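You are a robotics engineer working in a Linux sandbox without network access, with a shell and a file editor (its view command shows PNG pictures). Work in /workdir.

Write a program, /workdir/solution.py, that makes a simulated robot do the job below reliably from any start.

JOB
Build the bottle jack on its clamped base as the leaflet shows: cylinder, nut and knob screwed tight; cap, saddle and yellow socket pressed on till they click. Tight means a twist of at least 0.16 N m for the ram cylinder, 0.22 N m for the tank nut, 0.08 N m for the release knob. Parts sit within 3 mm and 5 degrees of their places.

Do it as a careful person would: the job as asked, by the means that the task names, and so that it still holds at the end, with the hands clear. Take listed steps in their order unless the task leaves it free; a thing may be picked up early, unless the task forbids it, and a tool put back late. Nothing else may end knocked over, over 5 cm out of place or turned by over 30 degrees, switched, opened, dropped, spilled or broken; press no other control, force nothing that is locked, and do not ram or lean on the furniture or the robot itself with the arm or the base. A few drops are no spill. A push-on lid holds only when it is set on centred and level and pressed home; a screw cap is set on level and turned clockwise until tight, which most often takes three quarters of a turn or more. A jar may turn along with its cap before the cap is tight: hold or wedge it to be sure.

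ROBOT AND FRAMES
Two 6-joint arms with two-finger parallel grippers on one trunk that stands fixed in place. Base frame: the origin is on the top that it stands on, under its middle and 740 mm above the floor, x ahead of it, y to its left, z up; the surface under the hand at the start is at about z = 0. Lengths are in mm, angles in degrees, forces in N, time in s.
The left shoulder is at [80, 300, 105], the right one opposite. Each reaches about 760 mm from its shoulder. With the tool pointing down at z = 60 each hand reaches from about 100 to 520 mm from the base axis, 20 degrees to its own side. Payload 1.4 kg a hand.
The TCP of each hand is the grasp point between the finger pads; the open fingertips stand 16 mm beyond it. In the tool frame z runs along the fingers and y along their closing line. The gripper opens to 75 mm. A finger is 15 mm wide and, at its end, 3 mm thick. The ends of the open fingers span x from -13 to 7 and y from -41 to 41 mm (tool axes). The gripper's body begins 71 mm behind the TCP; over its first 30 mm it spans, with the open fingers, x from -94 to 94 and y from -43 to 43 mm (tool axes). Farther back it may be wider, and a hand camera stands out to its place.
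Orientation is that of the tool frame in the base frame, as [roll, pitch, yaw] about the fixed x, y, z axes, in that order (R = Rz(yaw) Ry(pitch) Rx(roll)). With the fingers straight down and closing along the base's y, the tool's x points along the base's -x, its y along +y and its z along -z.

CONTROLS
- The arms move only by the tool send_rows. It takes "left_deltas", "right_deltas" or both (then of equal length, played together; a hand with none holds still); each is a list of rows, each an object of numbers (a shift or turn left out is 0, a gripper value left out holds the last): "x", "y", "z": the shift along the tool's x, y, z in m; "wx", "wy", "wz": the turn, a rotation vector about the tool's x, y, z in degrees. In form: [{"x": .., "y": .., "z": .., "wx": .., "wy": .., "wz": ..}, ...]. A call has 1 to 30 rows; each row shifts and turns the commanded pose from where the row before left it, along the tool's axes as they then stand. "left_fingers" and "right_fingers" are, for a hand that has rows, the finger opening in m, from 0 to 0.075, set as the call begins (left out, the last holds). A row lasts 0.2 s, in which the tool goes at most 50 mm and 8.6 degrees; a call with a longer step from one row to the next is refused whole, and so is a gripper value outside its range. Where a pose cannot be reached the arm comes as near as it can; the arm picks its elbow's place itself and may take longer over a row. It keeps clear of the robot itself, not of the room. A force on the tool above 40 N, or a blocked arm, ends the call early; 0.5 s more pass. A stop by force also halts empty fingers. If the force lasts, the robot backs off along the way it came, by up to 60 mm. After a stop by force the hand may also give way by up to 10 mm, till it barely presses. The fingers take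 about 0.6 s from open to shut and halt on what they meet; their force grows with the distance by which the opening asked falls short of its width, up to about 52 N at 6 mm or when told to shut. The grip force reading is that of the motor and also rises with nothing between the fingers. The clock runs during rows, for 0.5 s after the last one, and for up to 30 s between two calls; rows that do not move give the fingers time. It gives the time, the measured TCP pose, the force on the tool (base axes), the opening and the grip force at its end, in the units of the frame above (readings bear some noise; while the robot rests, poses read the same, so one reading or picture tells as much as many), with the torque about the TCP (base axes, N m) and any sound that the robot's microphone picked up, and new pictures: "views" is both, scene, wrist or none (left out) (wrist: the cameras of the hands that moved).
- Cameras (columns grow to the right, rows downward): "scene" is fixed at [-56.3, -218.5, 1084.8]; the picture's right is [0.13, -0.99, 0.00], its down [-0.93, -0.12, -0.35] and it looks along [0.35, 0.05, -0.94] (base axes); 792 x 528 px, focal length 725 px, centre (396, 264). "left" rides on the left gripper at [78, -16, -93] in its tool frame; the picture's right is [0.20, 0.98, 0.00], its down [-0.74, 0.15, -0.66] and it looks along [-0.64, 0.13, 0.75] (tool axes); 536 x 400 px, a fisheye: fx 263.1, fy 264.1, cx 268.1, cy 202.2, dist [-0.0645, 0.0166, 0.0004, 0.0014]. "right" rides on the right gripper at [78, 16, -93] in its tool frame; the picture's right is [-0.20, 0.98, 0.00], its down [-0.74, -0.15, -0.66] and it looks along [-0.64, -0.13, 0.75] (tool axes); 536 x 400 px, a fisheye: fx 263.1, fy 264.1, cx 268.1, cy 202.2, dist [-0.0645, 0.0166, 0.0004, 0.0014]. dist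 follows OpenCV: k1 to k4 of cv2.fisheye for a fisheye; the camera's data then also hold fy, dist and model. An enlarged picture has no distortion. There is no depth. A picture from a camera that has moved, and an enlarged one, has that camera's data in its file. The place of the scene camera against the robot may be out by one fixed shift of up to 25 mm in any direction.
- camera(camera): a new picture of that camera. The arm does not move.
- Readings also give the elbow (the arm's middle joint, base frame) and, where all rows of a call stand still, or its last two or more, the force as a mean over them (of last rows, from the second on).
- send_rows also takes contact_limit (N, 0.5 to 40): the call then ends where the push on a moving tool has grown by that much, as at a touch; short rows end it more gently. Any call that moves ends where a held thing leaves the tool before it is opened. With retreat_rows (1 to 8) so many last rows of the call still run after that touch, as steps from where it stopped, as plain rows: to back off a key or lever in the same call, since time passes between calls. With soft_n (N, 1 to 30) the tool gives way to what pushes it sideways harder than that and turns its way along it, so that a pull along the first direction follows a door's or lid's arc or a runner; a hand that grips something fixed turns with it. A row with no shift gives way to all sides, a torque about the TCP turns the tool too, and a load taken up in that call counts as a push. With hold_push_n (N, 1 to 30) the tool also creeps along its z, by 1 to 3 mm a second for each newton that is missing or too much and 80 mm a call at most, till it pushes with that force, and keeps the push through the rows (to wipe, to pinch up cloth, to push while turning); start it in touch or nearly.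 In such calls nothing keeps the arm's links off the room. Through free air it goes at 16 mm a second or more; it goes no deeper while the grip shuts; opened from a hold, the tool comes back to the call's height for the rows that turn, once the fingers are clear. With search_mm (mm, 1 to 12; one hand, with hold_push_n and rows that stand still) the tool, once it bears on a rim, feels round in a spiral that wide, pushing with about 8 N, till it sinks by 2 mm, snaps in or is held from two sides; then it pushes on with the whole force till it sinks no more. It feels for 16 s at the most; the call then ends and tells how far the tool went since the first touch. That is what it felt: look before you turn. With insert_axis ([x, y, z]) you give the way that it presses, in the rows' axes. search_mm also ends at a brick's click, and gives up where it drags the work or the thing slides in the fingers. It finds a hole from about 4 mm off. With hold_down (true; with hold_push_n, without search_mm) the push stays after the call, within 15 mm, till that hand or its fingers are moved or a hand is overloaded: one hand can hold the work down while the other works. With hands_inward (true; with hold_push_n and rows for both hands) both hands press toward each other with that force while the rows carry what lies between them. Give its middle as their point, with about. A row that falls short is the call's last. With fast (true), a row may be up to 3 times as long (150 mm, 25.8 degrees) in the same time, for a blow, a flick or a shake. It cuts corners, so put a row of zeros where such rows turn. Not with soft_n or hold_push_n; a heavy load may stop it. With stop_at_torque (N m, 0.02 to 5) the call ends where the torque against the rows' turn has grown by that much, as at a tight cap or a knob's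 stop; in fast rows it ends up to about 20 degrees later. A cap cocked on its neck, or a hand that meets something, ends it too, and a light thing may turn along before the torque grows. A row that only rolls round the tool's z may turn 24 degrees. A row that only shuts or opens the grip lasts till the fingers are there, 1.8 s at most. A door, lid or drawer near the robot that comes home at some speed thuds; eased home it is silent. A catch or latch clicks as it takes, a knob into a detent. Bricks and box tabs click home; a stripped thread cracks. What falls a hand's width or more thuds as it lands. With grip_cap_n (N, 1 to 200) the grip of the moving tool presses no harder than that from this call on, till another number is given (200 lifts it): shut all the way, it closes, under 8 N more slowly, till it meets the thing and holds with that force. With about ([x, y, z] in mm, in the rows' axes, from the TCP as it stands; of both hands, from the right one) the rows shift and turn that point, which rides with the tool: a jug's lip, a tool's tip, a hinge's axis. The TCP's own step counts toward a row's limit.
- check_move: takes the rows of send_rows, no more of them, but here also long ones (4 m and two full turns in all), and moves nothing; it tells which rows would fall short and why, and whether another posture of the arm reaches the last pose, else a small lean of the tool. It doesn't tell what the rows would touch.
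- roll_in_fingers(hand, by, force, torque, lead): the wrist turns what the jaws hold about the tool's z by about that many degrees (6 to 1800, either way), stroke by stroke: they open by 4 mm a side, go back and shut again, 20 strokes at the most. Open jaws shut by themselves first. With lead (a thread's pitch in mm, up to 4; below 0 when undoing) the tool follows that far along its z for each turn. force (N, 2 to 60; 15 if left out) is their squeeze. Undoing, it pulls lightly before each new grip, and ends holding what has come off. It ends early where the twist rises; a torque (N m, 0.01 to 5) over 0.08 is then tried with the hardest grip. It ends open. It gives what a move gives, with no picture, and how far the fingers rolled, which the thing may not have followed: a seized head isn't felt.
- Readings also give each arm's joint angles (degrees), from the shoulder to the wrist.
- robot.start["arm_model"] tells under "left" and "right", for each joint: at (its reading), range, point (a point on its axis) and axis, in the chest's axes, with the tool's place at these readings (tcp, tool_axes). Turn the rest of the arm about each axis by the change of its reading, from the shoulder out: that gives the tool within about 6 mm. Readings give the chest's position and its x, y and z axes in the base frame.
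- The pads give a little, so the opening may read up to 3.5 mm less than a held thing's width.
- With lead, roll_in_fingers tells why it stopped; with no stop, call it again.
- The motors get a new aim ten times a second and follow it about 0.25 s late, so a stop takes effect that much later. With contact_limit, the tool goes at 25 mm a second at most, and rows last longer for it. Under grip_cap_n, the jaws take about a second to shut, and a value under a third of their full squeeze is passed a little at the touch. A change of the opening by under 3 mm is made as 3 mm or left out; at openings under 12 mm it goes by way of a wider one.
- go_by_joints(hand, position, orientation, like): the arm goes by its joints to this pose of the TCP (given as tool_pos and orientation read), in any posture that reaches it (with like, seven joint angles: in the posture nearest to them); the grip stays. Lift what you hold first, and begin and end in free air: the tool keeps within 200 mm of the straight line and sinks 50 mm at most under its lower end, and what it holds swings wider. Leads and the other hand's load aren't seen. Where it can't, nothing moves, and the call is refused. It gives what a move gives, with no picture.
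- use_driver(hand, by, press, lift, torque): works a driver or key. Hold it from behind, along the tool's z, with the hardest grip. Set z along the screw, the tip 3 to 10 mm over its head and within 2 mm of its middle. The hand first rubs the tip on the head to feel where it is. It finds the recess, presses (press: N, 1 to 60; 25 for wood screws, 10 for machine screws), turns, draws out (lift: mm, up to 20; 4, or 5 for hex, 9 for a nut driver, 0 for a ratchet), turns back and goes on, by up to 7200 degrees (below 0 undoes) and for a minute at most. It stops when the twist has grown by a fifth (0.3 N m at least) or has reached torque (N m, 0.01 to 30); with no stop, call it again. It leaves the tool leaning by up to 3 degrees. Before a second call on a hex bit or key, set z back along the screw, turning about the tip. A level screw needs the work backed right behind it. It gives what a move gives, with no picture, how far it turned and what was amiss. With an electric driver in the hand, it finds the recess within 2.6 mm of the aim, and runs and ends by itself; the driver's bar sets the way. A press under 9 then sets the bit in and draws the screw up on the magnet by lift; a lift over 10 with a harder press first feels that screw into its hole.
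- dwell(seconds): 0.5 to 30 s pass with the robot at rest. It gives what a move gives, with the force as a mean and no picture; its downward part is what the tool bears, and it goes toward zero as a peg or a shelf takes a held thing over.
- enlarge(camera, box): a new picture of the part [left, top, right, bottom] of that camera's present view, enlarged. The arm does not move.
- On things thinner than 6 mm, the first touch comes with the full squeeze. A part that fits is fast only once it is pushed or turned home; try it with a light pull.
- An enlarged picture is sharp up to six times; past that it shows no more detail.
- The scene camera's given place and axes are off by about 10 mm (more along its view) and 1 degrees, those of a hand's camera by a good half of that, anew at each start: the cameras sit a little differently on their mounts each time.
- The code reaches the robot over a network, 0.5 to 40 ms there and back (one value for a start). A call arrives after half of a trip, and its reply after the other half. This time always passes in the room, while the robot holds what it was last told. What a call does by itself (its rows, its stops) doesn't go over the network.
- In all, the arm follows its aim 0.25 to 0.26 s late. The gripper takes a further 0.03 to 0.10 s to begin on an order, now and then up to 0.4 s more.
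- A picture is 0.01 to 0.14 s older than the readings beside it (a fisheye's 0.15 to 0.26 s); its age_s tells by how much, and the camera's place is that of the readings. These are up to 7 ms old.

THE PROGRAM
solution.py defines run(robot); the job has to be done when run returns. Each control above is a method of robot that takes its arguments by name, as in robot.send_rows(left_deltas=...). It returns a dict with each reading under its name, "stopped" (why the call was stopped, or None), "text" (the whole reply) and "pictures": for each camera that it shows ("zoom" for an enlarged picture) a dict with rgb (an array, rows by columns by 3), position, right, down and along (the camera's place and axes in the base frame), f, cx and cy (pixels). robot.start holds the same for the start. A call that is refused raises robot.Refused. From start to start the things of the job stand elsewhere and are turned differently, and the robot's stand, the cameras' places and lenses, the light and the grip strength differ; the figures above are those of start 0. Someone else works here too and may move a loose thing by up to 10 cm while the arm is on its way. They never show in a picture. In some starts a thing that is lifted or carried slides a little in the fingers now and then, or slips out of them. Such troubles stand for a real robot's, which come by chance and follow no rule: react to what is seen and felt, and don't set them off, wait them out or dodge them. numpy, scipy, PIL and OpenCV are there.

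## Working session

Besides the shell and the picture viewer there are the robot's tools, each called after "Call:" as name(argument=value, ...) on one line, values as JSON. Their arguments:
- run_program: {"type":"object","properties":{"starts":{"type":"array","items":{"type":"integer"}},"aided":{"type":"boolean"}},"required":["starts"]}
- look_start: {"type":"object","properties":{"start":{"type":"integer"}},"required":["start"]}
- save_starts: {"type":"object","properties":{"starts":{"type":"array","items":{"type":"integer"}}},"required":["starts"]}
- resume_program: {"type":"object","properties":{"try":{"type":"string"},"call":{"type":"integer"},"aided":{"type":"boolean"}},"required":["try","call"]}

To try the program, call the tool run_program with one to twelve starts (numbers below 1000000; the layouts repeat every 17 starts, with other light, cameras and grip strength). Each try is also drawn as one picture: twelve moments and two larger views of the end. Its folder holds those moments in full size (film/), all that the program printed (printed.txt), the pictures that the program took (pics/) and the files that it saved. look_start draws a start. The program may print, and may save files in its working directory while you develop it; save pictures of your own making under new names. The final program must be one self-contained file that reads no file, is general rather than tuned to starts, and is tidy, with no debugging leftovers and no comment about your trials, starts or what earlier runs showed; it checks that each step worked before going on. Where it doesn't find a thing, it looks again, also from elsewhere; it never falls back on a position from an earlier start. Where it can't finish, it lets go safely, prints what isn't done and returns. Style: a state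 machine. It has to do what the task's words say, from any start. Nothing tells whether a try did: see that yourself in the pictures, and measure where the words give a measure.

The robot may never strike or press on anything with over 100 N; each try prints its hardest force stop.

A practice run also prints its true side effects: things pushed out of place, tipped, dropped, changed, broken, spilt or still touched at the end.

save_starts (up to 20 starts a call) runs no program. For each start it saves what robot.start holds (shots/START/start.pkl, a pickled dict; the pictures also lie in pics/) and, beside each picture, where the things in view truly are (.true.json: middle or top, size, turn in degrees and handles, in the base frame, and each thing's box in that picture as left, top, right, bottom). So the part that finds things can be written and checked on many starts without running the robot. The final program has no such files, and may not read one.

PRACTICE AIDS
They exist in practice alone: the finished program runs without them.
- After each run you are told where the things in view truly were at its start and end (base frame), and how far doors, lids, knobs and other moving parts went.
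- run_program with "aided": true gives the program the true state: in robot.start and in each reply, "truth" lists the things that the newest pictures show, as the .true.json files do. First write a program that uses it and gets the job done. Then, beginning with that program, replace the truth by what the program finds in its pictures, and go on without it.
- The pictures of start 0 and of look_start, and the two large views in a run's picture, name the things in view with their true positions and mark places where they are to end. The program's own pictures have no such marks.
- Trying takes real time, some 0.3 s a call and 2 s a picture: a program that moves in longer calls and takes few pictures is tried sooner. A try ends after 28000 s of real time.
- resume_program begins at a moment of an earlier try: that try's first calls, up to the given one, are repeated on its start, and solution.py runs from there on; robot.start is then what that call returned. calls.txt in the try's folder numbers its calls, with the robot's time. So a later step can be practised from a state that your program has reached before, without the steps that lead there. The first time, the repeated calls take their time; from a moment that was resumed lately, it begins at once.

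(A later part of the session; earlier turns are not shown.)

```bash
cd /workdir; w/sum 025 'SETBACK|gone|Error|line '; du -sh runs; df -h . | tail -1
```

```text
== 025_start102 [735|1357|83] END ['knob
628 SETBACK fasten stopped in row 22 (left hand): the held thing left the tool; the commanded pose is now the measured one
670 SETBACK seek the nut is not to be seen
702 SETBACK seek the nut is not to be seen
734 SETBACK seek the nut is not to be seen
== 025_start103 [599|1115|91] END ['knob
68 gone cylinder
575 SETBACK carry the ram does not go onto its seat
577 SETBACK carry no clear way for the arm
579 SETBACK put_aside no clear way for the arm
581 SETBACK carry no clear way for the arm
583 SETBACK put_aside no clear way for the arm
585 SETBACK carry no clear way for the arm
587 SETBACK put_aside no clear way for the arm
589 SETBACK carry no clear way for the arm
591 SETBACK put_aside no clear way for the arm
593 SETBACK carry no clear way for the arm
595 SETBACK put_aside no clear way for the arm
597 SETBACK carry no clear way for the arm
== 025_start104 [747|1321|87] END ['knob
635 SETBACK fasten stopped in row 22 (right hand): the held thing left the tool; the commanded pose is now the measured one
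677 SETBACK seek the nut is not to be seen
711 SETBACK seek the nut is not to be seen
746 SETBACK seek the nut is not to be seen
== 025_start105 [902|1575|89] END ['knob
494 SETBACK carry no clear way for the arm
496 SETBACK carry no clear way for the arm
498 SETBACK put_aside no clear way for the arm
548 SETBACK take the nut is not where it was
682 SETBACK fasten stopped in row 3 (left hand): the held thing left the tool; the commanded pose is now the measured one
== 025_start106 [776|1425|92] END ['knob
236 SETBACK take the cap is not where it was
661 SETBACK fasten stopped in row 22 (left hand): the held thing left the tool; the commanded pose is now the measured one
703 SETBACK seek the nut is not to be seen
739 SETBACK seek the nut is not to be seen
775 SETBACK seek the nut is not to be seen
== 025_start107 [765|1360|85] END ['knob
641 SETBACK fasten stopped in row 4 (left hand): the held thing left the tool; the commanded pose is now the measured one
688 SETBACK seek the nut is not to be seen
726 SETBACK seek the nut is not to be seen
764 SETBACK seek the nut is not to be seen
2.6G	runs
/dev/vda        252G  4.4G   77G   6% /
```

```bash
cd /workdir; wc -l src/*.py; cat w/mk.sh w/cfg.py w/exp7.py w/dev.py; cat w/sum w/lg w/sub.py
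```

```text
    99 src/a_geom.py
   176 src/b_shape.py
   275 src/c_pic.py
    85 src/d_kin.py
    95 src/e_models.py
   149 src/f_rig.py
   306 src/g_arm.py
   274 src/h_cell.py
   282 src/h_find.py
   247 src/i_plan.py
   212 src/k_work.py
   179 src/l_job.py
  2379 total
#!/bin/bash
cd /workdir; (echo 'import os; os.environ["OPENBLAS_NUM_THREADS"]="1"'; cat src/[a-y]_*.py w/dev.py "$@") > solution.py; python3 -m py_compile solution.py
RESUME=None
def run(robot):
    robot=Spy(robot)
    try:
        if RESUME:
            c=restore(robot,RESUME);job=Job(robot);job.cell=job.finder.cell=c;job.run(job.next_part)
        else:
            job=Job(robot);job.run(job.wake)
        log('END',job.cell.built)
    except Exception:
        import traceback;log(traceback.format_exc());print('CRASH')
import pickle,time,os
LOG=open('log.txt','w');T0=time.time()
np.set_printoptions(precision=2,suppress=True,linewidth=200)
cv2.setNumThreads(1)
NCALL=[0];REC=open('rec.pkl','wb')
def log(*a): print(f'[{NCALL[0]}|{time.time()-T0:.0f}|{time.process_time():.0f}]',*[round(float(x),2) if isinstance(x,(float,np.floating)) else x for x in a],file=LOG,flush=True)
NAMES={'tank seal':'seal','jack ram':'ram','oil tank':'tank','pump plunger':'plunger','overload valve cap':'cap','release knob':'knob','ram cylinder':'cylinder','tank nut':'nut','jack saddle':'saddle','handle socket':'socket','valve stand':'stand','tube rack':'rack','seal rest':'rest','leaflet':'leaflet'}
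TRUTH={}
def true_pose(t): return pose((*t['centre'][:2],t['foot_top_z'][0] if not t['tilt'] else 0),rot(EZ*(t['yaw']+30*(t['name']=='tank nut'))))
class Spy:
    def __init__(s,r):
        s.r=r;s.start=r.start;s.Refused=r.Refused;s.note(r.start)
    def note(s,r):
        for t in r.get('truth') or []: TRUTH[NAMES.get(t['name'],t['name'])]=dict(t,call=NCALL[0])
    def __getattr__(s,n):
        def f(**k):
            NCALL[0]+=1
            r=getattr(s.r,n)(**k);s.note(r);return r
        return f
def pack(p,cell):
    return dict(jpg=cv2.imencode('.png',p.rgb)[1],f=p.f,cx=p.centre[0]+.5,cy=p.centre[1]+.5,position=p.told[:3,3],right=p.told[:3,0],down=p.told[:3,1],along=p.told[:3,2],camera=p.camera,
      stance=None if p.stance is None else (p.stance.hand,p.stance.q,p.stance.play),opening=cell.arms[p.camera].value('gripper_width') if p.stance else 0)

def keep(pic,name,fit):
    os.makedirs('ov',exist_ok=True)
    im=(255*(pic.rgb[:,:,::-1]/255.)**(1/1.4)).astype(np.uint8)
    X,_=fit.samples(fit.T)
    for u in pic.project(X): cv2.circle(im,(int(round(u[0]*16)),int(round(u[1]*16))),14,(255,255,0),-1,cv2.LINE_AA,4)
    cv2.putText(im,f'{NCALL[0]} {name} {fit.score:.2f}',(5,25),0,.9,(255,0,255),2)
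    cv2.imwrite(f'ov/{NCALL[0]:04d}_{name}.jpg',im)
def trace(c,control,k):
    h='left' if 'left_deltas' in k or k.get('hand')=='left' else 'right';a=c.arms[h];r=c.reply
    pickle.dump((NCALL[0],h,a.aim,a.reading(),r.get(h+'_mean force') or r[h+'_ft_force'],r[h+'_wrist_torque'],a.load,a.held,r['stopped']),REC);REC.flush()
    T=a.tool() if a.held is None else a.tool()@a.grip
    if 'jack' in c.things: T=inv(c.things['jack'])@T
    o={q:(round(v,3) if isinstance(v,float) else v) for q,v in k.items() if q not in('left_deltas','right_deltas','insert_axis','about')}
    extra=[l for l in r['text'].split('\n') if not l.startswith(('left_','right_','chest','t:','truth','left joints','right joints'))]
    log('   >',h[0],len(k.get(h+'_deltas',[])),' '.join(f'{q.split("_")[-2 if q.endswith(("_n","_mm")) else -1]}={v}' for q,v in o.items()),r['t'],T[:3,3].round(1),'tilt',np.degrees(T[:2,2]).round(1),'F',np.array(r.get(h+'_mean force') or r[h+'_ft_force']).round(1),'L',a.lead()[:3].round(1),'Tz',r[h+'_wrist_torque'][2],'w',a.value('gripper_width'),a.value('grip_force'),*[e[:130] for e in extra])
def snapshot(c,tag):
    r=c.rig
    pickle.dump(dict(call=NCALL[0],lenses=c.lenses,mounts=r.mounts,x=r.x,mean=r.mean,cov=r.cov,s=[(s['expect'].__name__,None if s['stance'] is None else s['stance'].__dict__,s['fit']) for s in r.sightings],things=c.things,built=c.built,truth=TRUTH,arms={h:(a.play,a.load,a.held,a.grip,a.aim) for h,a in c.arms.items()}),open(f'state_{tag}.pkl','wb'))
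    log('SNAPSHOT',tag,NCALL[0])
def restore(robot,path):
    d=pickle.load(open(path,'rb'));robot.start=dict(robot.start,pictures=d['lenses']);c=Cell(robot);r=c.rig
    r.mounts,r.x,r.mean,r.cov=d['mounts'],d['x'],d['mean'],d['cov'];c.things,c.built=d['things'],d['built'];NCALL[0]=d['call'];TRUTH.update(d['truth'])
    for e,st,f in d['s']:
        s=None
        if st: s=Stance(st['hand'],st['q']);s.__dict__.update(st)
        r.sightings.append(dict(expect=getattr(r,e),stance=s,fit=f,x=None))
    for h,v in d['arms'].items(): a=c.arms[h];a.play,a.load,a.held,a.grip,a.aim=v
    return c
def keep_wide(c,p):
    os.makedirs('ov',exist_ok=True);im=p.rgb[:,:,::-1].copy();cv2.putText(im,f'{NCALL[0]}',(5,25),0,.9,(255,0,255),2);cv2.imwrite(f'ov/{NCALL[0]:04d}_wide.jpg',im);log('wide',p.camera)
#!/bin/bash
for d in /workdir/runs/$1*; do echo "== $(basename $d) $(tail -1 $d/log.txt | cut -c1-24)"; /workdir/w/lg $(basename $d)/ | sed 's/np.float64//g; s/np.int64//g' | grep -E "${2:-SETBACK|gone|Error|CHECK}" | cut -c1-${3:-150}; done
#!/bin/bash
# lg run from to
cat $(ls -d /workdir/runs/${1%/}*/log.txt | head -1) | awk -F'[[|]' -v a=${2:-0} -v b=${3:-99999} '{if($0~/^\[[0-9]+\|/)n=$2; if(n+0>=a+0&&n+0<=b+0)print}' | sed -E 's/ (right|left) joints allow.*//; s/^\[([0-9]+)\|[0-9]+\|[0-9]+\]/\1/; s/\[ +/[/g; s/ +\]/]/g' | tr -s ' ' | cut -c1-220
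def sub(f,a,b):
    f='/workdir/'+(f if '/' in f else __import__('glob').glob('src/'+f+'*.py',root_dir='/workdir')[0])
    s=open(f).read();assert s.count(a)==1,(f,a[:80],s.count(a));open(f,'w').write(s.replace(a,b))
```

```bash
cd /workdir; cat src/l_job.py
```

```text
# ---------------------------------------------------------------------------
# The state machine. Each state does its step and names the next one; a step
# that does not work out raises a Setback, which leads to `recover`.
# ---------------------------------------------------------------------------

PATIENCE = 12      # setbacks or fresh starts for one part


class Job:
    def __init__(self, robot):
        self.cell = Cell(robot)
        self.finder = Finder(self.cell)
        self.name, self.legs, self.seat, self.failed = None, [], None, None
        self.setbacks, self.starts = collections.Counter(), collections.Counter()

    def run(self, state):
        while state is not None:
            log("STATE", state.__name__, self.name)  # dev
            try:
                state = state()
            except Setback as why:
                print(f"{state.__name__}: {why}")
                log("SETBACK", state.__name__, why)  # dev
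                self.failed = self.failed if state == self.recover else state
                self.setbacks[self.name] += 1
                state = self.recover if self.setbacks[self.name] < PATIENCE else self.finish

    def park(self):
        for arm in self.cell.arms.values():
            arm.park()

    def wake(self):
        for arm in self.cell.arms.values():
            arm.rise(300)
        self.park()
        return self.find_jack

    def find_jack(self):
        if "jack" not in self.cell.things and not self.finder.search(380 * EX, 330, 10):
            raise Setback("the jack's base is not to be seen")
        self.cell.sight_jack("scene")
        return self.calibrate

    def calibrate(self):
        for arm in self.cell.arms.values():
            if not self.cell.calibrate(arm):
                raise Setback(f"the {arm.hand} hand's camera does not see the jack's base")
        return self.survey

    def survey(self):
        self.park()
        self.finder.search(self.cell.rig.jack()[:3, 3], 380, 14)
        self.cell.absent = set(self.cell.missing())
        return self.next_part

    def next_part(self):
        self.name = next((name for name in PARTS if name not in self.cell.built), None)
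        snapshot(self.cell, str(self.name))  # dev
        return self.locate if self.name else self.finish

    def locate(self):
        cell = self.cell
        self.starts[self.name] += 1
        if self.starts[self.name] > PATIENCE:
            return self.finish
        cell.absent.discard(self.name)
        self.finder.recheck(cell.shoot("scene", np.vstack([around(T[:3, 3], 90) for T in cell.things.values()])))
        return self.plan if not cell.missing() and self.finder.locate(self.name) else self.seek

    def seek(self):
        """Look for what has been moved or dropped: first near its last place, then all over."""
        cell, finder = self.cell, self.finder
        for name in cell.missing():
            if name in cell.missing() and name in finder.last_seen:
                finder.search(finder.last_seen[name][:3, 3] * (1, 1, 0), 140, 5)
        if self.name in cell.missing():
            finder.search(cell.rig.jack()[:3, 3], 420, 10)
        for name in set(cell.missing()) - {self.name}:
            cell.things[name] = finder.last_seen[name]
        if self.name in cell.missing():
            self.setbacks[self.name] += 3
            raise Setback(f"the {self.name} is not to be seen")
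        return self.locate

    def plan(self):
        self.legs = plan_legs(self.cell, self.name)
        if not self.legs:
            raise Setback(f"no hand can get at the {self.name}")
        return self.take

    def take(self):
        cell, hold = self.cell, self.legs[0][0]
        take(cell, self.name, hold)
        if hold.sweep:
            self.seat = find_seat(cell, hold.arm.hand, self.name)
            return self.fasten
        lift(cell, hold.arm, hold.lift)
        return self.carry

    def carry(self):
        hold = self.legs[0][1]
        if self.legs[1:]:
            set_down(self.cell, hold)
            return self.locate
        self.cell.heard.clear()
        self.seat = set_on(self.cell, self.name, hold)
        return self.fasten

    def fasten(self):
        part, hold = PARTS[self.name], self.legs[0][1]
        if part.pitch:
            screw(self.cell, hold.arm, self.seat, hold.sweep)
        elif part.clicks:
            click(self.cell, hold.arm, self.seat)
        let_go(self.cell, hold.arm)
        return self.check

    def check(self):
        """See the part on its seat: from where the hand is, and in doubt from other sides."""
        cell, name, eyes = self.cell, self.name, []
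        camera, turn = self.legs[0][1].arm.hand, heading((inv(self.seat) @ cell.things[name])[:3, 0])
        for _ in range(3):
            if eyes:
                camera = cell.look_at(apply(self.seat, SHAPES[name].middle), (220, 280, 350), (45, 57, 68), name, eyes)
            eyes.append(cell.eye(camera))
            seat = find_seat(cell, camera, name) @ spin(turn * (name == "nut"))
            seen = cell.sight(camera, name, seat, spreads(0.7, 0.7, 4, 2, 2, 12))
            if seen is not None:
                off = twist_between(seat, seen)
                log("CHECK", name, off)  # dev
                cell.things[name] = cell.rig.jack() @ pose(PARTS[name].seat) @ spin(turn * (name == "nut"))
                if norm(off[:3]) < 2.3 and norm(off[3:6 if name == "socket" else 5]) < 4:
                    cell.built.append(name)
                    return self.next_part
                cell.things[name] = twisted(cell.things[name], off)
        raise Setback(f"the {name} does not sit right")

    def recover(self):
        """Free the hands, whatever has happened, and take the step up again."""
        cell, name = self.cell, self.name
        cell.call("dwell", seconds=1)
        if name is None:
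            return self.failed
        for arm in cell.arms.values():
            if arm.held and self.failed == self.fasten and PARTS[name].pitch:
                let_go(cell, arm)
            elif arm.held and arm.grips(name):
                arm.relax()
                off = (inv(cell.rig.jack() @ pose(PARTS[name].seat)) @ arm.tool() @ arm.grip)[:3, 3]
                if norm(off[:2]) < 12 and off[2] < PARTS[name].clear + 6:
                    lift(cell, arm, PARTS[name].clear + 6 - off[2])
                return self.carry if self.setbacks[name] % 2 else self.put_aside
            elif arm.held:
                self.finder.last_seen[name], self.finder.empty_holders[name] = arm.tool(), 2
                arm.held, arm.load = None, 0.0
            if arm.clearance(arm.tool()[None], arm.spheres())[0] < 12:
                arm.jaws(max(arm.value("gripper_width"), jaw_opening(name, arm.width)))
                arm.withdraw()
        if self.failed == self.take and self.setbacks[name] % 2 == 0:
            self.finder.strike(name)
        return self.locate

    def put_aside(self):
        set_down(self.cell, plan_aside(self.cell, self.legs[0][1].arm))
        return self.locate

    def finish(self):
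        """Leave nothing in the hands, get them clear, and say what is left to do."""
        holding = any(arm.held for arm in self.cell.arms.values())
        for step in [self.recover] * holding + [self.put_aside] * 2 + [self.park]:
            try:
                if step != self.put_aside or any(arm.held for arm in self.cell.arms.values()):
                    step()
            except Setback as why:
                print(f"finish: {why}")
        left = [name for name in PARTS if name not in self.cell.built]
        print("Not done: " + ", ".join(left) if left else "The jack is built.")
```

```bash
cd /workdir; cat src/k_work.py
```

```text
# ---------------------------------------------------------------------------
# Handling: take a part, set it on its seat, fasten it, let go
# ---------------------------------------------------------------------------

def close_on(arm, name):
    """Shut the fingers on a part; if they meet its wider foot, try again a little higher."""
    part = PARTS[name]
    for _ in range(4):
        width = arm.jaws(0, part.squeeze)
        arm.forget_lag(1)
        if arm.grips(name):
            return
        arm.jaws(jaw_opening(name, arm.width))
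        if width < arm.width:
            break
        arm.settle(raised(arm.tool(), 1.5), 0.6)
    raise Setback(f"the fingers did not close on the {name}")


def take(cell, name, hold):
    """Look at a part from close by and grip it."""
    arm, level = hold.arm, is_level(name, hold.part)
    arm.other().park()
    arm.width = hold.width
    arm.jaws(jaw_opening(name, hold.width, 8))
    arm.travel(backed_off(hold.tool(), hold.way))
    for share, doubt in ((0.4, 5.0), (0.0, 1.5)):
        seen = cell.sight(arm.hand, name, hold.part, resting(doubt) + spreads(0, 0, 1.5, 2, 2, 0) * (not level))
        if seen is None:
            raise Setback(f"the {name} is not where it was")
        hold.part = cell.things[name] = seen
        if share:
            arm.settle(backed_off(hold.tool(), hold.way), tolerance=4, tries=2)
        arm.line(backed_off(hold.tool(), hold.way * share + unit(hold.way) * 2), step=8, lead=0.5)
    arm.settle(hold.tool())
    close_on(arm, name)
    seen = cell.sight(arm.hand, name, hold.part, spreads(1, 1, 0.3, 0.7, 0.7, 3))
    arm.held, arm.grip = name, inv(arm.tool()) @ (hold.part if seen is None else seen)
    del cell.things[name]


def lift(cell, arm, height):
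    """Take over the held part's weight and draw it straight up."""
    start = arm.tool()
    arm.load = PARTS[arm.held].mass
    arm.press(start, 0)
    for level in np.linspace(0, height + 6, 6 if height > 20 else 2)[1:]:
        arm.nudge(raised(start, level), arm.grip[:3, 3])
    watch_grip(cell, arm, 1.5)


def watch_grip(cell, arm, doubt):
    """Make sure that the hand still has its part, and measure how far that has slid."""
    if not arm.grips(arm.held):
        raise Setback(f"the {arm.held} has left the fingers")
    if not cell.sight_held(arm, doubt, doubt):
        cell.sight_held(arm, 5, 8)


def find_seat(cell, camera, name):
    """The part's seat as a camera sees it from where it is."""
    part = PARTS[name]
    jack = cell.sight_jack(camera)
    jack = cell.rig.jack() if jack is None else jack
    seat = jack @ pose(part.seat)
    if part.onto != "jack":
        under = jack @ pose(PARTS[part.onto].seat)
        seen = cell.sight(camera, part.onto, under, spreads(0.5, 0.5, 0.3, 0.2, 0.2, 0.1))
        if seen is not None:
            top = SHAPES[part.onto].high * EZ
            seat = shifted(seat, (apply(seen, top) - apply(under, top)) * (1, 1, 0))
    return seat


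def tool_over(arm, seat, height):
    """The tool pose that puts the held part straight over its seat, at about the tool's present heading."""
    lying = inv(seat) @ arm.tool() @ arm.grip
    turn = 0.0 if arm.held == "socket" else heading(lying[:3, 0])
    return seat @ pose(height * EZ) @ spin(turn) @ inv(arm.grip)


def height_over(arm, seat):
    return (inv(seat) @ arm.tool() @ arm.grip)[2, 3]


def lower(arm, seat, height, step):
    """Bring the held part down its seat's axis, correcting its course at each step."""
    while True:
        now = height_over(arm, seat)
        arm.nudge(tool_over(arm, seat, max(height, now - step)), arm.grip[:3, 3])
        if now - step <= height:
            return


def steer_in(cell, arm, seat, fine):
    """Guide the held part into the mouth of its fit, a millimetre at a time."""
    for _ in range(24):
        off = (inv(seat) @ arm.tool() @ arm.grip)[:3, 3]
        if off[2] < fine - 3 or arm.push() > 3.5:
            break
        astray = norm(off[:2]) > 0.6 and fine < off[2] < fine + 2.5
        arm.nudge(tool_over(arm, seat, off[2] - 1.3 * (not astray)), arm.grip[:3, 3])
    log("entered", off, (inv(cell.rig.jack()) @ seat)[:3, 3])  # dev


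def sink(arm, seat):
    """Let the held part down along whatever guides it, till it rests."""
    for _ in range(40):
        height = height_over(arm, seat)
        if arm.push() > 4.5 or height < -8:
            return
        arm.line(raised(arm.tool(), -np.clip(height / 3, 2, 10)), 6, lead=np.array([0.8, 0.8, 1, 1, 1, 1]))


def wiggle(arm, seat, radius):
    """Rub the held part round on the rim that it rests on, so that it finds its fit."""
    middle = tool_over(arm, seat, height_over(arm, seat))
    angles = np.linspace(0, 4 * math.pi, 25)
    radii = radius * np.sin(angles / 4)
    aims = [arm.aim_for(shifted(middle, (r * math.cos(a), r * math.sin(a), 0)), 2.5) for a, r in zip(angles, radii)]
    arm.send(glide(arm.aim, aims[0], 6) + aims[1:])
    arm.press(tool_over(arm, seat, height_over(arm, seat)), 0)


def set_on(cell, name, hold):
    """Carry the held part over its seat and let it down into it; gives the seat as seen."""
    arm, part = hold.arm, PARTS[name]
    arm.travel(raised(hold.tool(), hold.lift))
    watch_grip(cell, arm, 2.5)
    seat = find_seat(cell, arm.hand, name)
    ends = np.array([tool_over(arm, seat, height) for height in (8 * (name == "seal"), part.clear + 8)])
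    if arm.margin(ends).min() < -1 or arm.clearance(ends, hand_spheres(arm.width)).min() < -1.5:
        raise Setback(f"the {name} has slid too far in the fingers")
    lower(arm, seat, part.clear + 8, 10)
    lower(arm, seat, (part.fine if part.onto == "jack" else part.clear) + 5, 20)
    watch_grip(cell, arm, 0.7)
    seat = find_seat(cell, arm.hand, name)
    if height_over(arm, seat) > part.fine + 9:
        lower(arm, seat, part.fine + 5, 7)
    steer_in(cell, arm, seat, part.fine)
    for radius in (2.0, 3.0, 4.0, 3.0, None):
        sink(arm, seat)
        cell.sight_held(arm, 1, 1)
        tips = -apply(inv(arm.grip), 16 * EZ)[2] * (name == "seal")
        log("stalled", (inv(seat) @ arm.tool() @ arm.grip)[:3, 3], tips)  # dev
        if height_over(arm, seat) < max(part.stop, tips) + 2:
            return seat
        if radius:
            wiggle(arm, seat, radius)
    raise Setback(f"the {name} does not go onto its seat")


def set_down(cell, hold):
    """Carry the held part to a free place on the table and leave it there."""
    arm = hold.arm
    arm.travel(raised(hold.tool(), hold.lift))
    watch_grip(cell, arm, 2.5)
    for height in (12, 7, 4, *np.arange(2.5, -12, -1.5)):
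        arm.nudge(raised(tool_over(arm, hold.part, 0), height), arm.grip[:3, 3])
        if height < 5 and arm.push() > 4:
            break
    let_go(cell, arm)


def screw(cell, arm, seat, sweep):
    """Turn the held part clockwise, stroke by stroke, till it takes well over its torque."""
    name, part = arm.held, PARTS[arm.held]
    sweep -= sweep % (360 // part.yaws)
    arm.load, height = 0.0, height_over(arm, seat)
    height = max(height, part.stop if height > part.stop - 2 else 0)
    home = tool_over(arm, seat, 0)

    def turned(angles):
        return [seat @ spin(-a) @ inv(seat) @ raised(home, max(height - part.pitch * a / 360, 0)) for a in angles]

    for _ in range(int((part.stop / part.pitch + 3) * 360 / sweep)):
        aims = [arm.aim_for(T, 2.5) for T in turned(np.arange(0, sweep + 1, 6))]
        arm.send(glide(arm.aim, aims[0], 6) + aims[1:], rest=0)
        log("stroke", height, height_over(arm, seat), arm.twist())  # dev
        tight = arm.twist() > part.torque + 0.05 and arm.twist(5) > part.torque + 0.11
        arm.relax()
        arm.jaws(jaw_opening(name, arm.width))
        height -= part.pitch * sweep / 360
        aims = [arm.aim_for(raised(T, 0.5)) for T in turned(np.arange(sweep, -1, -7.5))]
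        arm.send(glide(arm.aim, aims[1], 6) + aims[2:], rest=1)
        if tight:
            return
        arm.settle(turned([0])[0], 1.4, 3)
        close_on(arm, name)
    raise Setback(f"the {name} does not get tight")


def click(cell, arm, seat):
    """Press the held part straight down, harder and harder, till it is heard to snap on."""
    for force in range(6, 33, 2):
        if cell.heard[-1:] in (["snap"], ["click"]):
            return
        arm.press(tool_over(arm, seat, height_over(arm, seat)), force)
    raise Setback(f"the {arm.held} does not click")


def let_go(cell, arm):
    """Leave the held part where it rests, and draw the hand back."""
    name = arm.held
    arm.load = 0.0
    arm.relax()
    cell.things[name] = arm.tool() @ arm.grip
    arm.jaws(jaw_opening(name, arm.width))
    arm.held = None
    arm.withdraw()
```

```bash
cd /workdir; cat src/g_arm.py
```

```text
# ---------------------------------------------------------------------------
# Room to move
# ---------------------------------------------------------------------------

class Setback(Exception):
    """A step did not work out; the state machine looks again and goes on."""


def hand_spheres(opening):
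    """Spheres (x, y, z, r in the tool frame) that fill the fingers, the body and the camera."""
    finger = np.array([
        (4, 1.5, 14.3, 1.8), (-4, 1.5, 14.3, 1.8), (3.5, 2, 8, 2.4), (-3, 2, 8, 2.4), (-9.5, 2, 8, 2.4),
        (3, 2.8, 0, 3.1), (-6, 2.8, 0, 3.1), (-15.5, 2.8, 0, 3.1), (2, 3.8, -10, 4.1), (-11, 3.8, -10, 4.1),
        (-23.5, 3.8, -10, 4.1), (0, 6, -22, 6.3), (-17, 6, -22, 6.3), (-34, 6, -22, 6.3),
        (-2, 9, -36, 9.3), (-24, 9, -36, 9.3), (-47, 9, -36, 9.3),
        (-5, 12, -53, 14), (-30, 12, -53, 14), (-56, 12, -53, 14), (-81, 12, -56, 14)])
    finger = finger + (0, opening / 2, 0, 0)
    body = [(x, y, -73, 14) for x in (-8, -32, -56, -80) for y in (-31, -10, 10, 31)]
    rest = [(-44, 0, -105, 31), (-82, 0, -93, 20), (-44, 0, -140, 31), (-44, 0, -172, 36),
            (85, 16, -104, 21), (85, -16, -104, 21), (45, 0, -110, 16), (10, 0, -114, 14)]
    return np.vstack([finger, finger * (1, -1, 1, 1), body, rest])


def part_spheres(name, T):
    """Points spread over a part's surface, as spheres."""
    rows = SHAPES[name].rows
    rims, axes = rows[rows[:, 6] == 0], rows[rows[:, 6] > 0]
    rims = rims[::len(rims) // 60 + 1]
    depth = np.minimum(axes[:, :3] - SHAPES[name].low, SHAPES[name].high - axes[:, :3]).min(1)
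    axes = axes[depth > axes[:, 6] - 0.1][::4]
    return np.c_[apply(T, np.vstack([rims, axes])[:, :3]), np.r_[rims[:, 6], axes[:, 6]]]


def link_spheres(hand, q):
    """Spheres that fill an arm's links, from its foot to its wrist; q may be a stack."""
    q = np.radians(np.atleast_2d(q))
    out = np.stack([np.cos(q[:, 0]), np.sin(q[:, 0]), 0 * q[:, 0]], 1)

    def offset(angle, ahead, up):
        c, s = np.cos(angle)[:, None], np.sin(angle)[:, None]
        return out * (ahead * c + up * s) + EZ * (up * c - ahead * s)

    shoulder = ARM_FOOT[hand] + offset(0 * q[:, 0], 20, 105)
    elbow = shoulder + offset(q[:, 1], 0, 264)
    knuckle, wrist = (elbow + offset(q[:, 1] + q[:, 2], ahead, 60) for ahead in (40, 245))
    pitch = q[:, 1:4].sum(1)
    spheres = [(ARM_FOOT[hand] + 35 * EZ + 0 * out, 42), (shoulder - 12 * out - 12 * EZ, 50)]
    spheres += [(shoulder + (elbow - shoulder) * t, 34) for t in (0.15, 0.32, 0.5, 0.68, 0.85)] + [(elbow, 48)]
    spheres += [(knuckle + (wrist - knuckle) * t, 38) for t in (0, 0.25, 0.5, 0.75, 1)]
    spheres += [(wrist + offset(pitch, 45, -35), 36), (wrist + offset(pitch, 70, -74), 38)]
    return np.stack([np.c_[centre, np.full(len(q), r)] for centre, r in spheres], 1)


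MAST = np.array([(0, 0, 20, 52)] + [(-0.4 * z, 0, 70 + z, 30) for z in range(0, 500, 35)]
                + [(-190, 0, z, 35) for z in range(560, 760, 50)] + [(-130, y, 740, 70) for y in (-45, 45)])
WAYS_OUT = unit([(0, 0, -1), (-0.8, 0, -1), (1, 0, -0.25)])


def sphere_gaps(centres, radii, others):
    flat = centres.reshape(-1, 3)
    return (cdist(flat, others[:, :3]) - others[:, 3]).min(1).reshape(centres.shape[:-1]) - radii


def glide(A, B, step):
    """Poses on the straight way from A to B, at most `step` mm apart."""
    way = twist_between(A, B)
    n = max(1, math.ceil(norm(way[:3]) / step), math.ceil(norm(way[3:]) / 6))
    return [twisted(A, way * (k + 1) / n) for k in range(n)]


class Arm:
    """One arm: its readings, its true pose, and its moves."""

    def __init__(self, cell, hand):
        self.cell, self.hand = cell, hand
        self.play, self.load = 0.0, 0.0
        self.held, self.grip, self.width = None, None, 0.0
        self.aim, self.q = self.reading(), joints_for(hand, self.reading())

    def value(self, key):
        return self.cell.reply[f"{self.hand}_{key}"]

    def reading(self):
        return reading_pose(self.cell.reply, self.hand)

    def note_reply(self):
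        q = joints_for(self.hand, self.reading())
        self.play = float(np.clip(self.play - (q[0] - self.q[0]), -FIRST_JOINT_PLAY, FIRST_JOINT_PLAY))
        self.q = q

    def stance(self):
        return Stance(self.hand, self.q, self.play, self.load)

    def tool(self):
        return self.cell.rig.tool(self.stance())

    def joints(self, T):
        return self.cell.rig.joints(self.hand, T)

    def margin(self, T):
        return joint_margin(self.joints(T))

    def other(self):
        return self.cell.arms[HANDS[1 - HANDS.index(self.hand)]]

    def spheres(self):
        spheres = hand_spheres(self.value("gripper_width"))
        return spheres if self.held is None else np.vstack([spheres, part_spheres(self.held, self.grip)])

    def clearance(self, T, spheres, ignore=(), other_arm=True):
        """For each tool pose, the least gap of the arm and these tool spheres to all that is around."""
        q = self.joints(T)
        links = link_spheres(self.hand, np.nan_to_num(q))
        centres = spheres[:, :3] @ T[:, :3, :3].transpose(0, 2, 1) + T[:, None, :3, 3]
        own = np.linalg.norm(centres[:, :, None] - links[:, None, :7, :3], axis=3) - links[:, None, :7, 3]
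        least = (own.min(2) - spheres[:, 3]).min(1) - 8
        if self.cell.unknown_height():
            least = np.minimum(least, (centres[..., 2] - spheres[:, 3]).min(1) + 10 - self.cell.unknown_height())
        centres = np.concatenate([centres, links[:, 4:, :3]], 1)
        radii = np.r_[spheres[:, 3], links[0, 4:, 3]]
        radii = radii + np.clip((radii - 6) * 0.35, 0, 8)
        others = self.other().body() if other_arm else np.zeros((0, 4))
        gaps = sphere_gaps(centres, radii + 8, np.vstack([MAST, others]))
        gaps = np.minimum(gaps, (centres[..., 2] - radii) * np.where(radii > 5, 1, 4))
        for name, (shape, place, spare) in self.cell.obstacles().items():
            if name not in ignore:
                gaps = np.minimum(gaps, shape.distance(apply(inv(place), centres), radii + 30) - radii - spare)
        return np.minimum(least, gaps.min(1))

    def body(self):
        spheres = self.spheres()
        spheres = spheres[spheres[:, 3] > 3]
        return np.vstack([link_spheres(self.hand, self.q)[0], np.c_[apply(self.tool(), spheres[:, :3]), spheres[:, 3] + 8]])

    # -- moves ---------------------------------------------------------------

    def send(self, aims=(), rest=2, fingers=None, **options):
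        """Lead the arm's aim through these poses."""
        if fingers is not None:
            options[self.hand + "_fingers"] = float(np.clip(fingers, 0, 75)) / 1000
        aims = [self.aim, *aims]
        margins = joint_margin(joints_for(self.hand, np.array(aims)))
        if margins.min() < min(-2, margins[0] - 0.5):
            raise Setback("a pose is out of reach")
        rows, self.aim = rows_along(aims) + [{}] * rest, aims[-1]
        for k in range(0, len(rows), 30):
            stopped = self.cell.call("send_rows", **{self.hand + "_deltas": rows[k:k + 30]}, **options)["stopped"]
            if stopped:
                self.aim = self.reading()
                raise Setback(stopped)

    def reading_for(self, T):
        return self.cell.rig.reading_for(self.hand, T, self.play, self.load)

    def aim_for(self, T, press=0.0):
        """The aim that keeps the tool at a true pose while it bears its load and presses down with this force."""
        q = joints_for(self.hand, self.reading_for(T))
        if not np.isfinite(q).all():
            raise Setback("a pose is out of reach")
        return forward(self.hand, q + joint_leads(self.hand, q, (GRAVITY * self.load - press) * EZ))

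    def lead(self):
        """How far the aim lies beyond where the soft joints have got to."""
        return twist_between(self.reading(), self.aim)

    def forget_lag(self, share):
        """Draw the aim on record toward the reading, since the robot shifts its own aim when it grips."""
        self.aim = twisted(self.aim, share * twist_between(self.aim, self.aim_for(self.tool())))

    def line(self, goal, step=20.0, lead=1.0, **options):
        """Go straight to a true tool pose, by at most `step` mm a row, keeping this share of the lag."""
        lag = twist_between(self.aim_for(self.tool()), self.aim)
        self.send(glide(self.aim, twisted(self.aim_for(goal), lag * lead), step), **options)

    def press(self, T, force, **options):
        """Press down with a force on what holds the tool at this true pose."""
        self.send(glide(self.aim, self.aim_for(T, force), 6), **options)

    def relax(self):
        """Stop pressing on whatever the tool touches."""
        self.press(self.tool(), 0)

    def nudge(self, goal, point, **options):
        """Move so that a point riding with the tool gets to where the goal puts it; small turns are let be."""
        tool = self.tool()
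        turn = twist_between(tool, goal)[3:]
        R = rot(turn * (norm(turn) > 0.7)) @ tool[:3, :3]
        self.line(pose(apply(goal, point) - R @ point, R), 6, **options)

    def settle(self, goal, tolerance=0.9, tries=6):
        """Work the joints' friction out of the tool's place; height counts for less."""
        for _ in range(tries):
            if norm((goal - self.tool())[:3, 3] * (1, 1, 0.7)) < tolerance:
                break
            self.nudge(goal, np.zeros(3))

    def push(self):
        """The force with which the tool presses down."""
        force = self.cell.reply.get(self.hand + "_mean force") or self.value("ft_force")
        return force[2] + GRAVITY * self.load

    def twist(self, readings=1):
        """The torque with which the tool turns clockwise, seen from above."""
        values = [self.value("wrist_torque")[2]]
        values += [self.cell.call("dwell", seconds=0.5)[self.hand + "_wrist_torque"][2] for _ in range(readings - 1)]
        return float(np.mean(values))

    def jaws(self, opening, squeeze=200):
        self.send(rest=3, fingers=opening, grip_cap_n=squeeze)
        return self.value("gripper_width")

    def grips(self, name):
        """Whether the fingers stand as far apart as this part is wide at its grip."""
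        return -5 < self.value("gripper_width") - self.width < 2 + 5 * (name == "nut")

    def way_is_clear(self, q0, q1, spheres, ends, wanted):
        """Whether the joint-space line keeps the wanted gap, which may taper to that at the route's ends."""
        n = int(np.abs((q1 - q0) * (1, 1, 1, 0.6, 0.5, 0.3)).max() / 2) + 2
        qs = q0 + np.outer(np.linspace(0, 1, n), q1 - q0)
        rig = self.cell.rig
        T = rig.foot(self.hand) @ forward(self.hand, qs + rig.errors(self.hand)[0])
        needed = np.min([gap - 1.5 + 0.12 * np.linalg.norm(T[:, :3, 3] - at, axis=1) for at, gap in ends], 0)
        return bool((self.clearance(T, spheres) > np.minimum(needed, wanted)).all())

    def route(self, goal):
        """Joint waypoints from here to a true tool pose, or None."""
        q0, q1, spheres = self.q, joints_for(self.hand, self.reading_for(goal)), self.spheres()
        if joint_margin(q1) < -0.5:
            return None
        T = np.array([self.tool(), goal])
        ends = list(zip(T[:, :3, 3], self.clearance(T, spheres)))

        def folded(q, by):
            back = np.clip(q[1] + 10, -0.4 * by, 0.6 * by)
            return np.clip(q - (0, back, by - back, 0, 0, 0), np.maximum(JOINT_LOW, (-999, -999, -56, -999, -999, -999)), JOINT_HIGH)

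        lifts = sorted(((a, b) for a in (0, 10, 22, 36, 52) for b in (0, 10, 22, 36, 52)), key=sum)
        options = [[folded(q0, a)] * (a > 0) + [folded(q1, b)] * (b > 0) for a, b in lifts]
        high = [np.r_[q[0], -12, -22, -8, 0, q[5] / 2] for q in (q0, q1)]
        options += [[folded(q0, a)] + high + [folded(q1, b)] for a in (0, 15, 35) for b in (0, 15, 35)]
        for _ in range(40):
            via = (q0 + q1) / 2 + self.cell.chance.normal((0, -15, -20, 0, 0, 0), (25, 20, 20, 25, 30, 40))
            options += [[folded(q0, a), via, folded(q1, a)] for a in (0, 15) if joint_margin(via) > 2]
        known = {}
        for wanted in (28, 12):
            for vias in options:
                path = [q0] + vias + [q1]
                for a, b in zip(path, path[1:]):
                    key = wanted, a.tobytes(), b.tobytes()
                    if key not in known:
                        known[key] = self.way_is_clear(a, b, spheres, ends, wanted)
                    if not known[key]:
                        break
                else:
                    return path
        return None

    def travel(self, goal):
        """Go to a true tool pose by a way that is clear of everything known."""
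        path = self.route(goal)
        if path is None:
            raise Setback("no clear way for the arm")
        self.follow(path)

    def follow(self, path):
        fine = np.vstack([np.linspace(a, b, int(np.abs(b - a).max() * 3) + 2) for a, b in zip(path, path[1:])])
        poses = forward(self.hand, fine)
        shifts = np.linalg.norm(np.diff(poses[:, :3, 3], axis=0), axis=1)
        turns = np.degrees(np.linalg.norm(np.diff(poses[:, :3, :3], axis=0), axis=(1, 2)) / math.sqrt(2))
        effort = np.r_[0, np.cumsum(np.maximum(shifts / 40, turns / 7.4))]
        marks = np.linspace(0.4, effort[-1] - 0.3, math.ceil(effort[-1]) + 1) if effort[-1] > 1 else []
        picks = np.r_[0, np.searchsorted(effort, marks), len(poses) - 1].astype(int)
        weight = GRAVITY * self.load * EZ
        self.send([forward(self.hand, q + joint_leads(self.hand, q, weight)) for q in fine[picks[1:]]])
        self.forget_lag(0.3)

    def withdraw(self):
        """Draw the hand back from whatever it is close to, by the straight way that leaves most room."""
        tool, spheres, options = self.tool(), self.spheres(), []
        inward = unit((ARM_FOOT[self.hand] - tool[:3, 3]) * (1, 1, 0))
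        for way in [tool[:3, :3] @ way for way in WAYS_OUT] + [EZ, unit(EZ + inward), unit(EZ - inward)]:
            poses = np.array([shifted(tool, way * reach) for reach in range(0, 130, 5)])
            margins = self.margin(poses)
            poses = poses[np.minimum.accumulate(margins) >= min(1, margins[0])]
            gaps = self.clearance(poses, spheres)
            merits = np.minimum(gaps, 18) + 8 * np.minimum(np.minimum.accumulate(gaps), 3) - 0.1 * np.arange(len(poses))
            options.append((merits.max() + 4 * max(way[2], -way @ tool[:3, 2]), poses[merits.argmax()]))
        self.line(max(options, key=lambda option: option[0])[1], step=8, lead=0.5)

    def rise(self, height):
        """Lift the tool straight up to a height, leaning it outward where the wrist needs that."""
        poses = [self.reading()]
        while poses[-1][2, 3] < height:
            T = shifted(poses[-1], 12 * EZ)
            axis = np.cross(unit((T[:3, 3] - ARM_FOOT[self.hand]) * (1, 1, 0)), EZ)
            leaned = [twisted(T, np.r_[0, 0, 0, axis * lean]) for lean in range(9)]
            poses.append(next((T for T in leaned if joint_margin(joints_for(self.hand, T)) > 2), leaned[4]))
        self.send(poses[1:], 0)

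    def park(self):
        """Fold the arm up on its own side, out of the other's way."""
        q = np.array([55.0 if self.hand == "left" else -55.0, -25, -10, -8, 0, 0])
        if np.abs(self.q - q).max() > 8:
            self.travel(self.cell.rig.tool(Stance(self.hand, q)))
```

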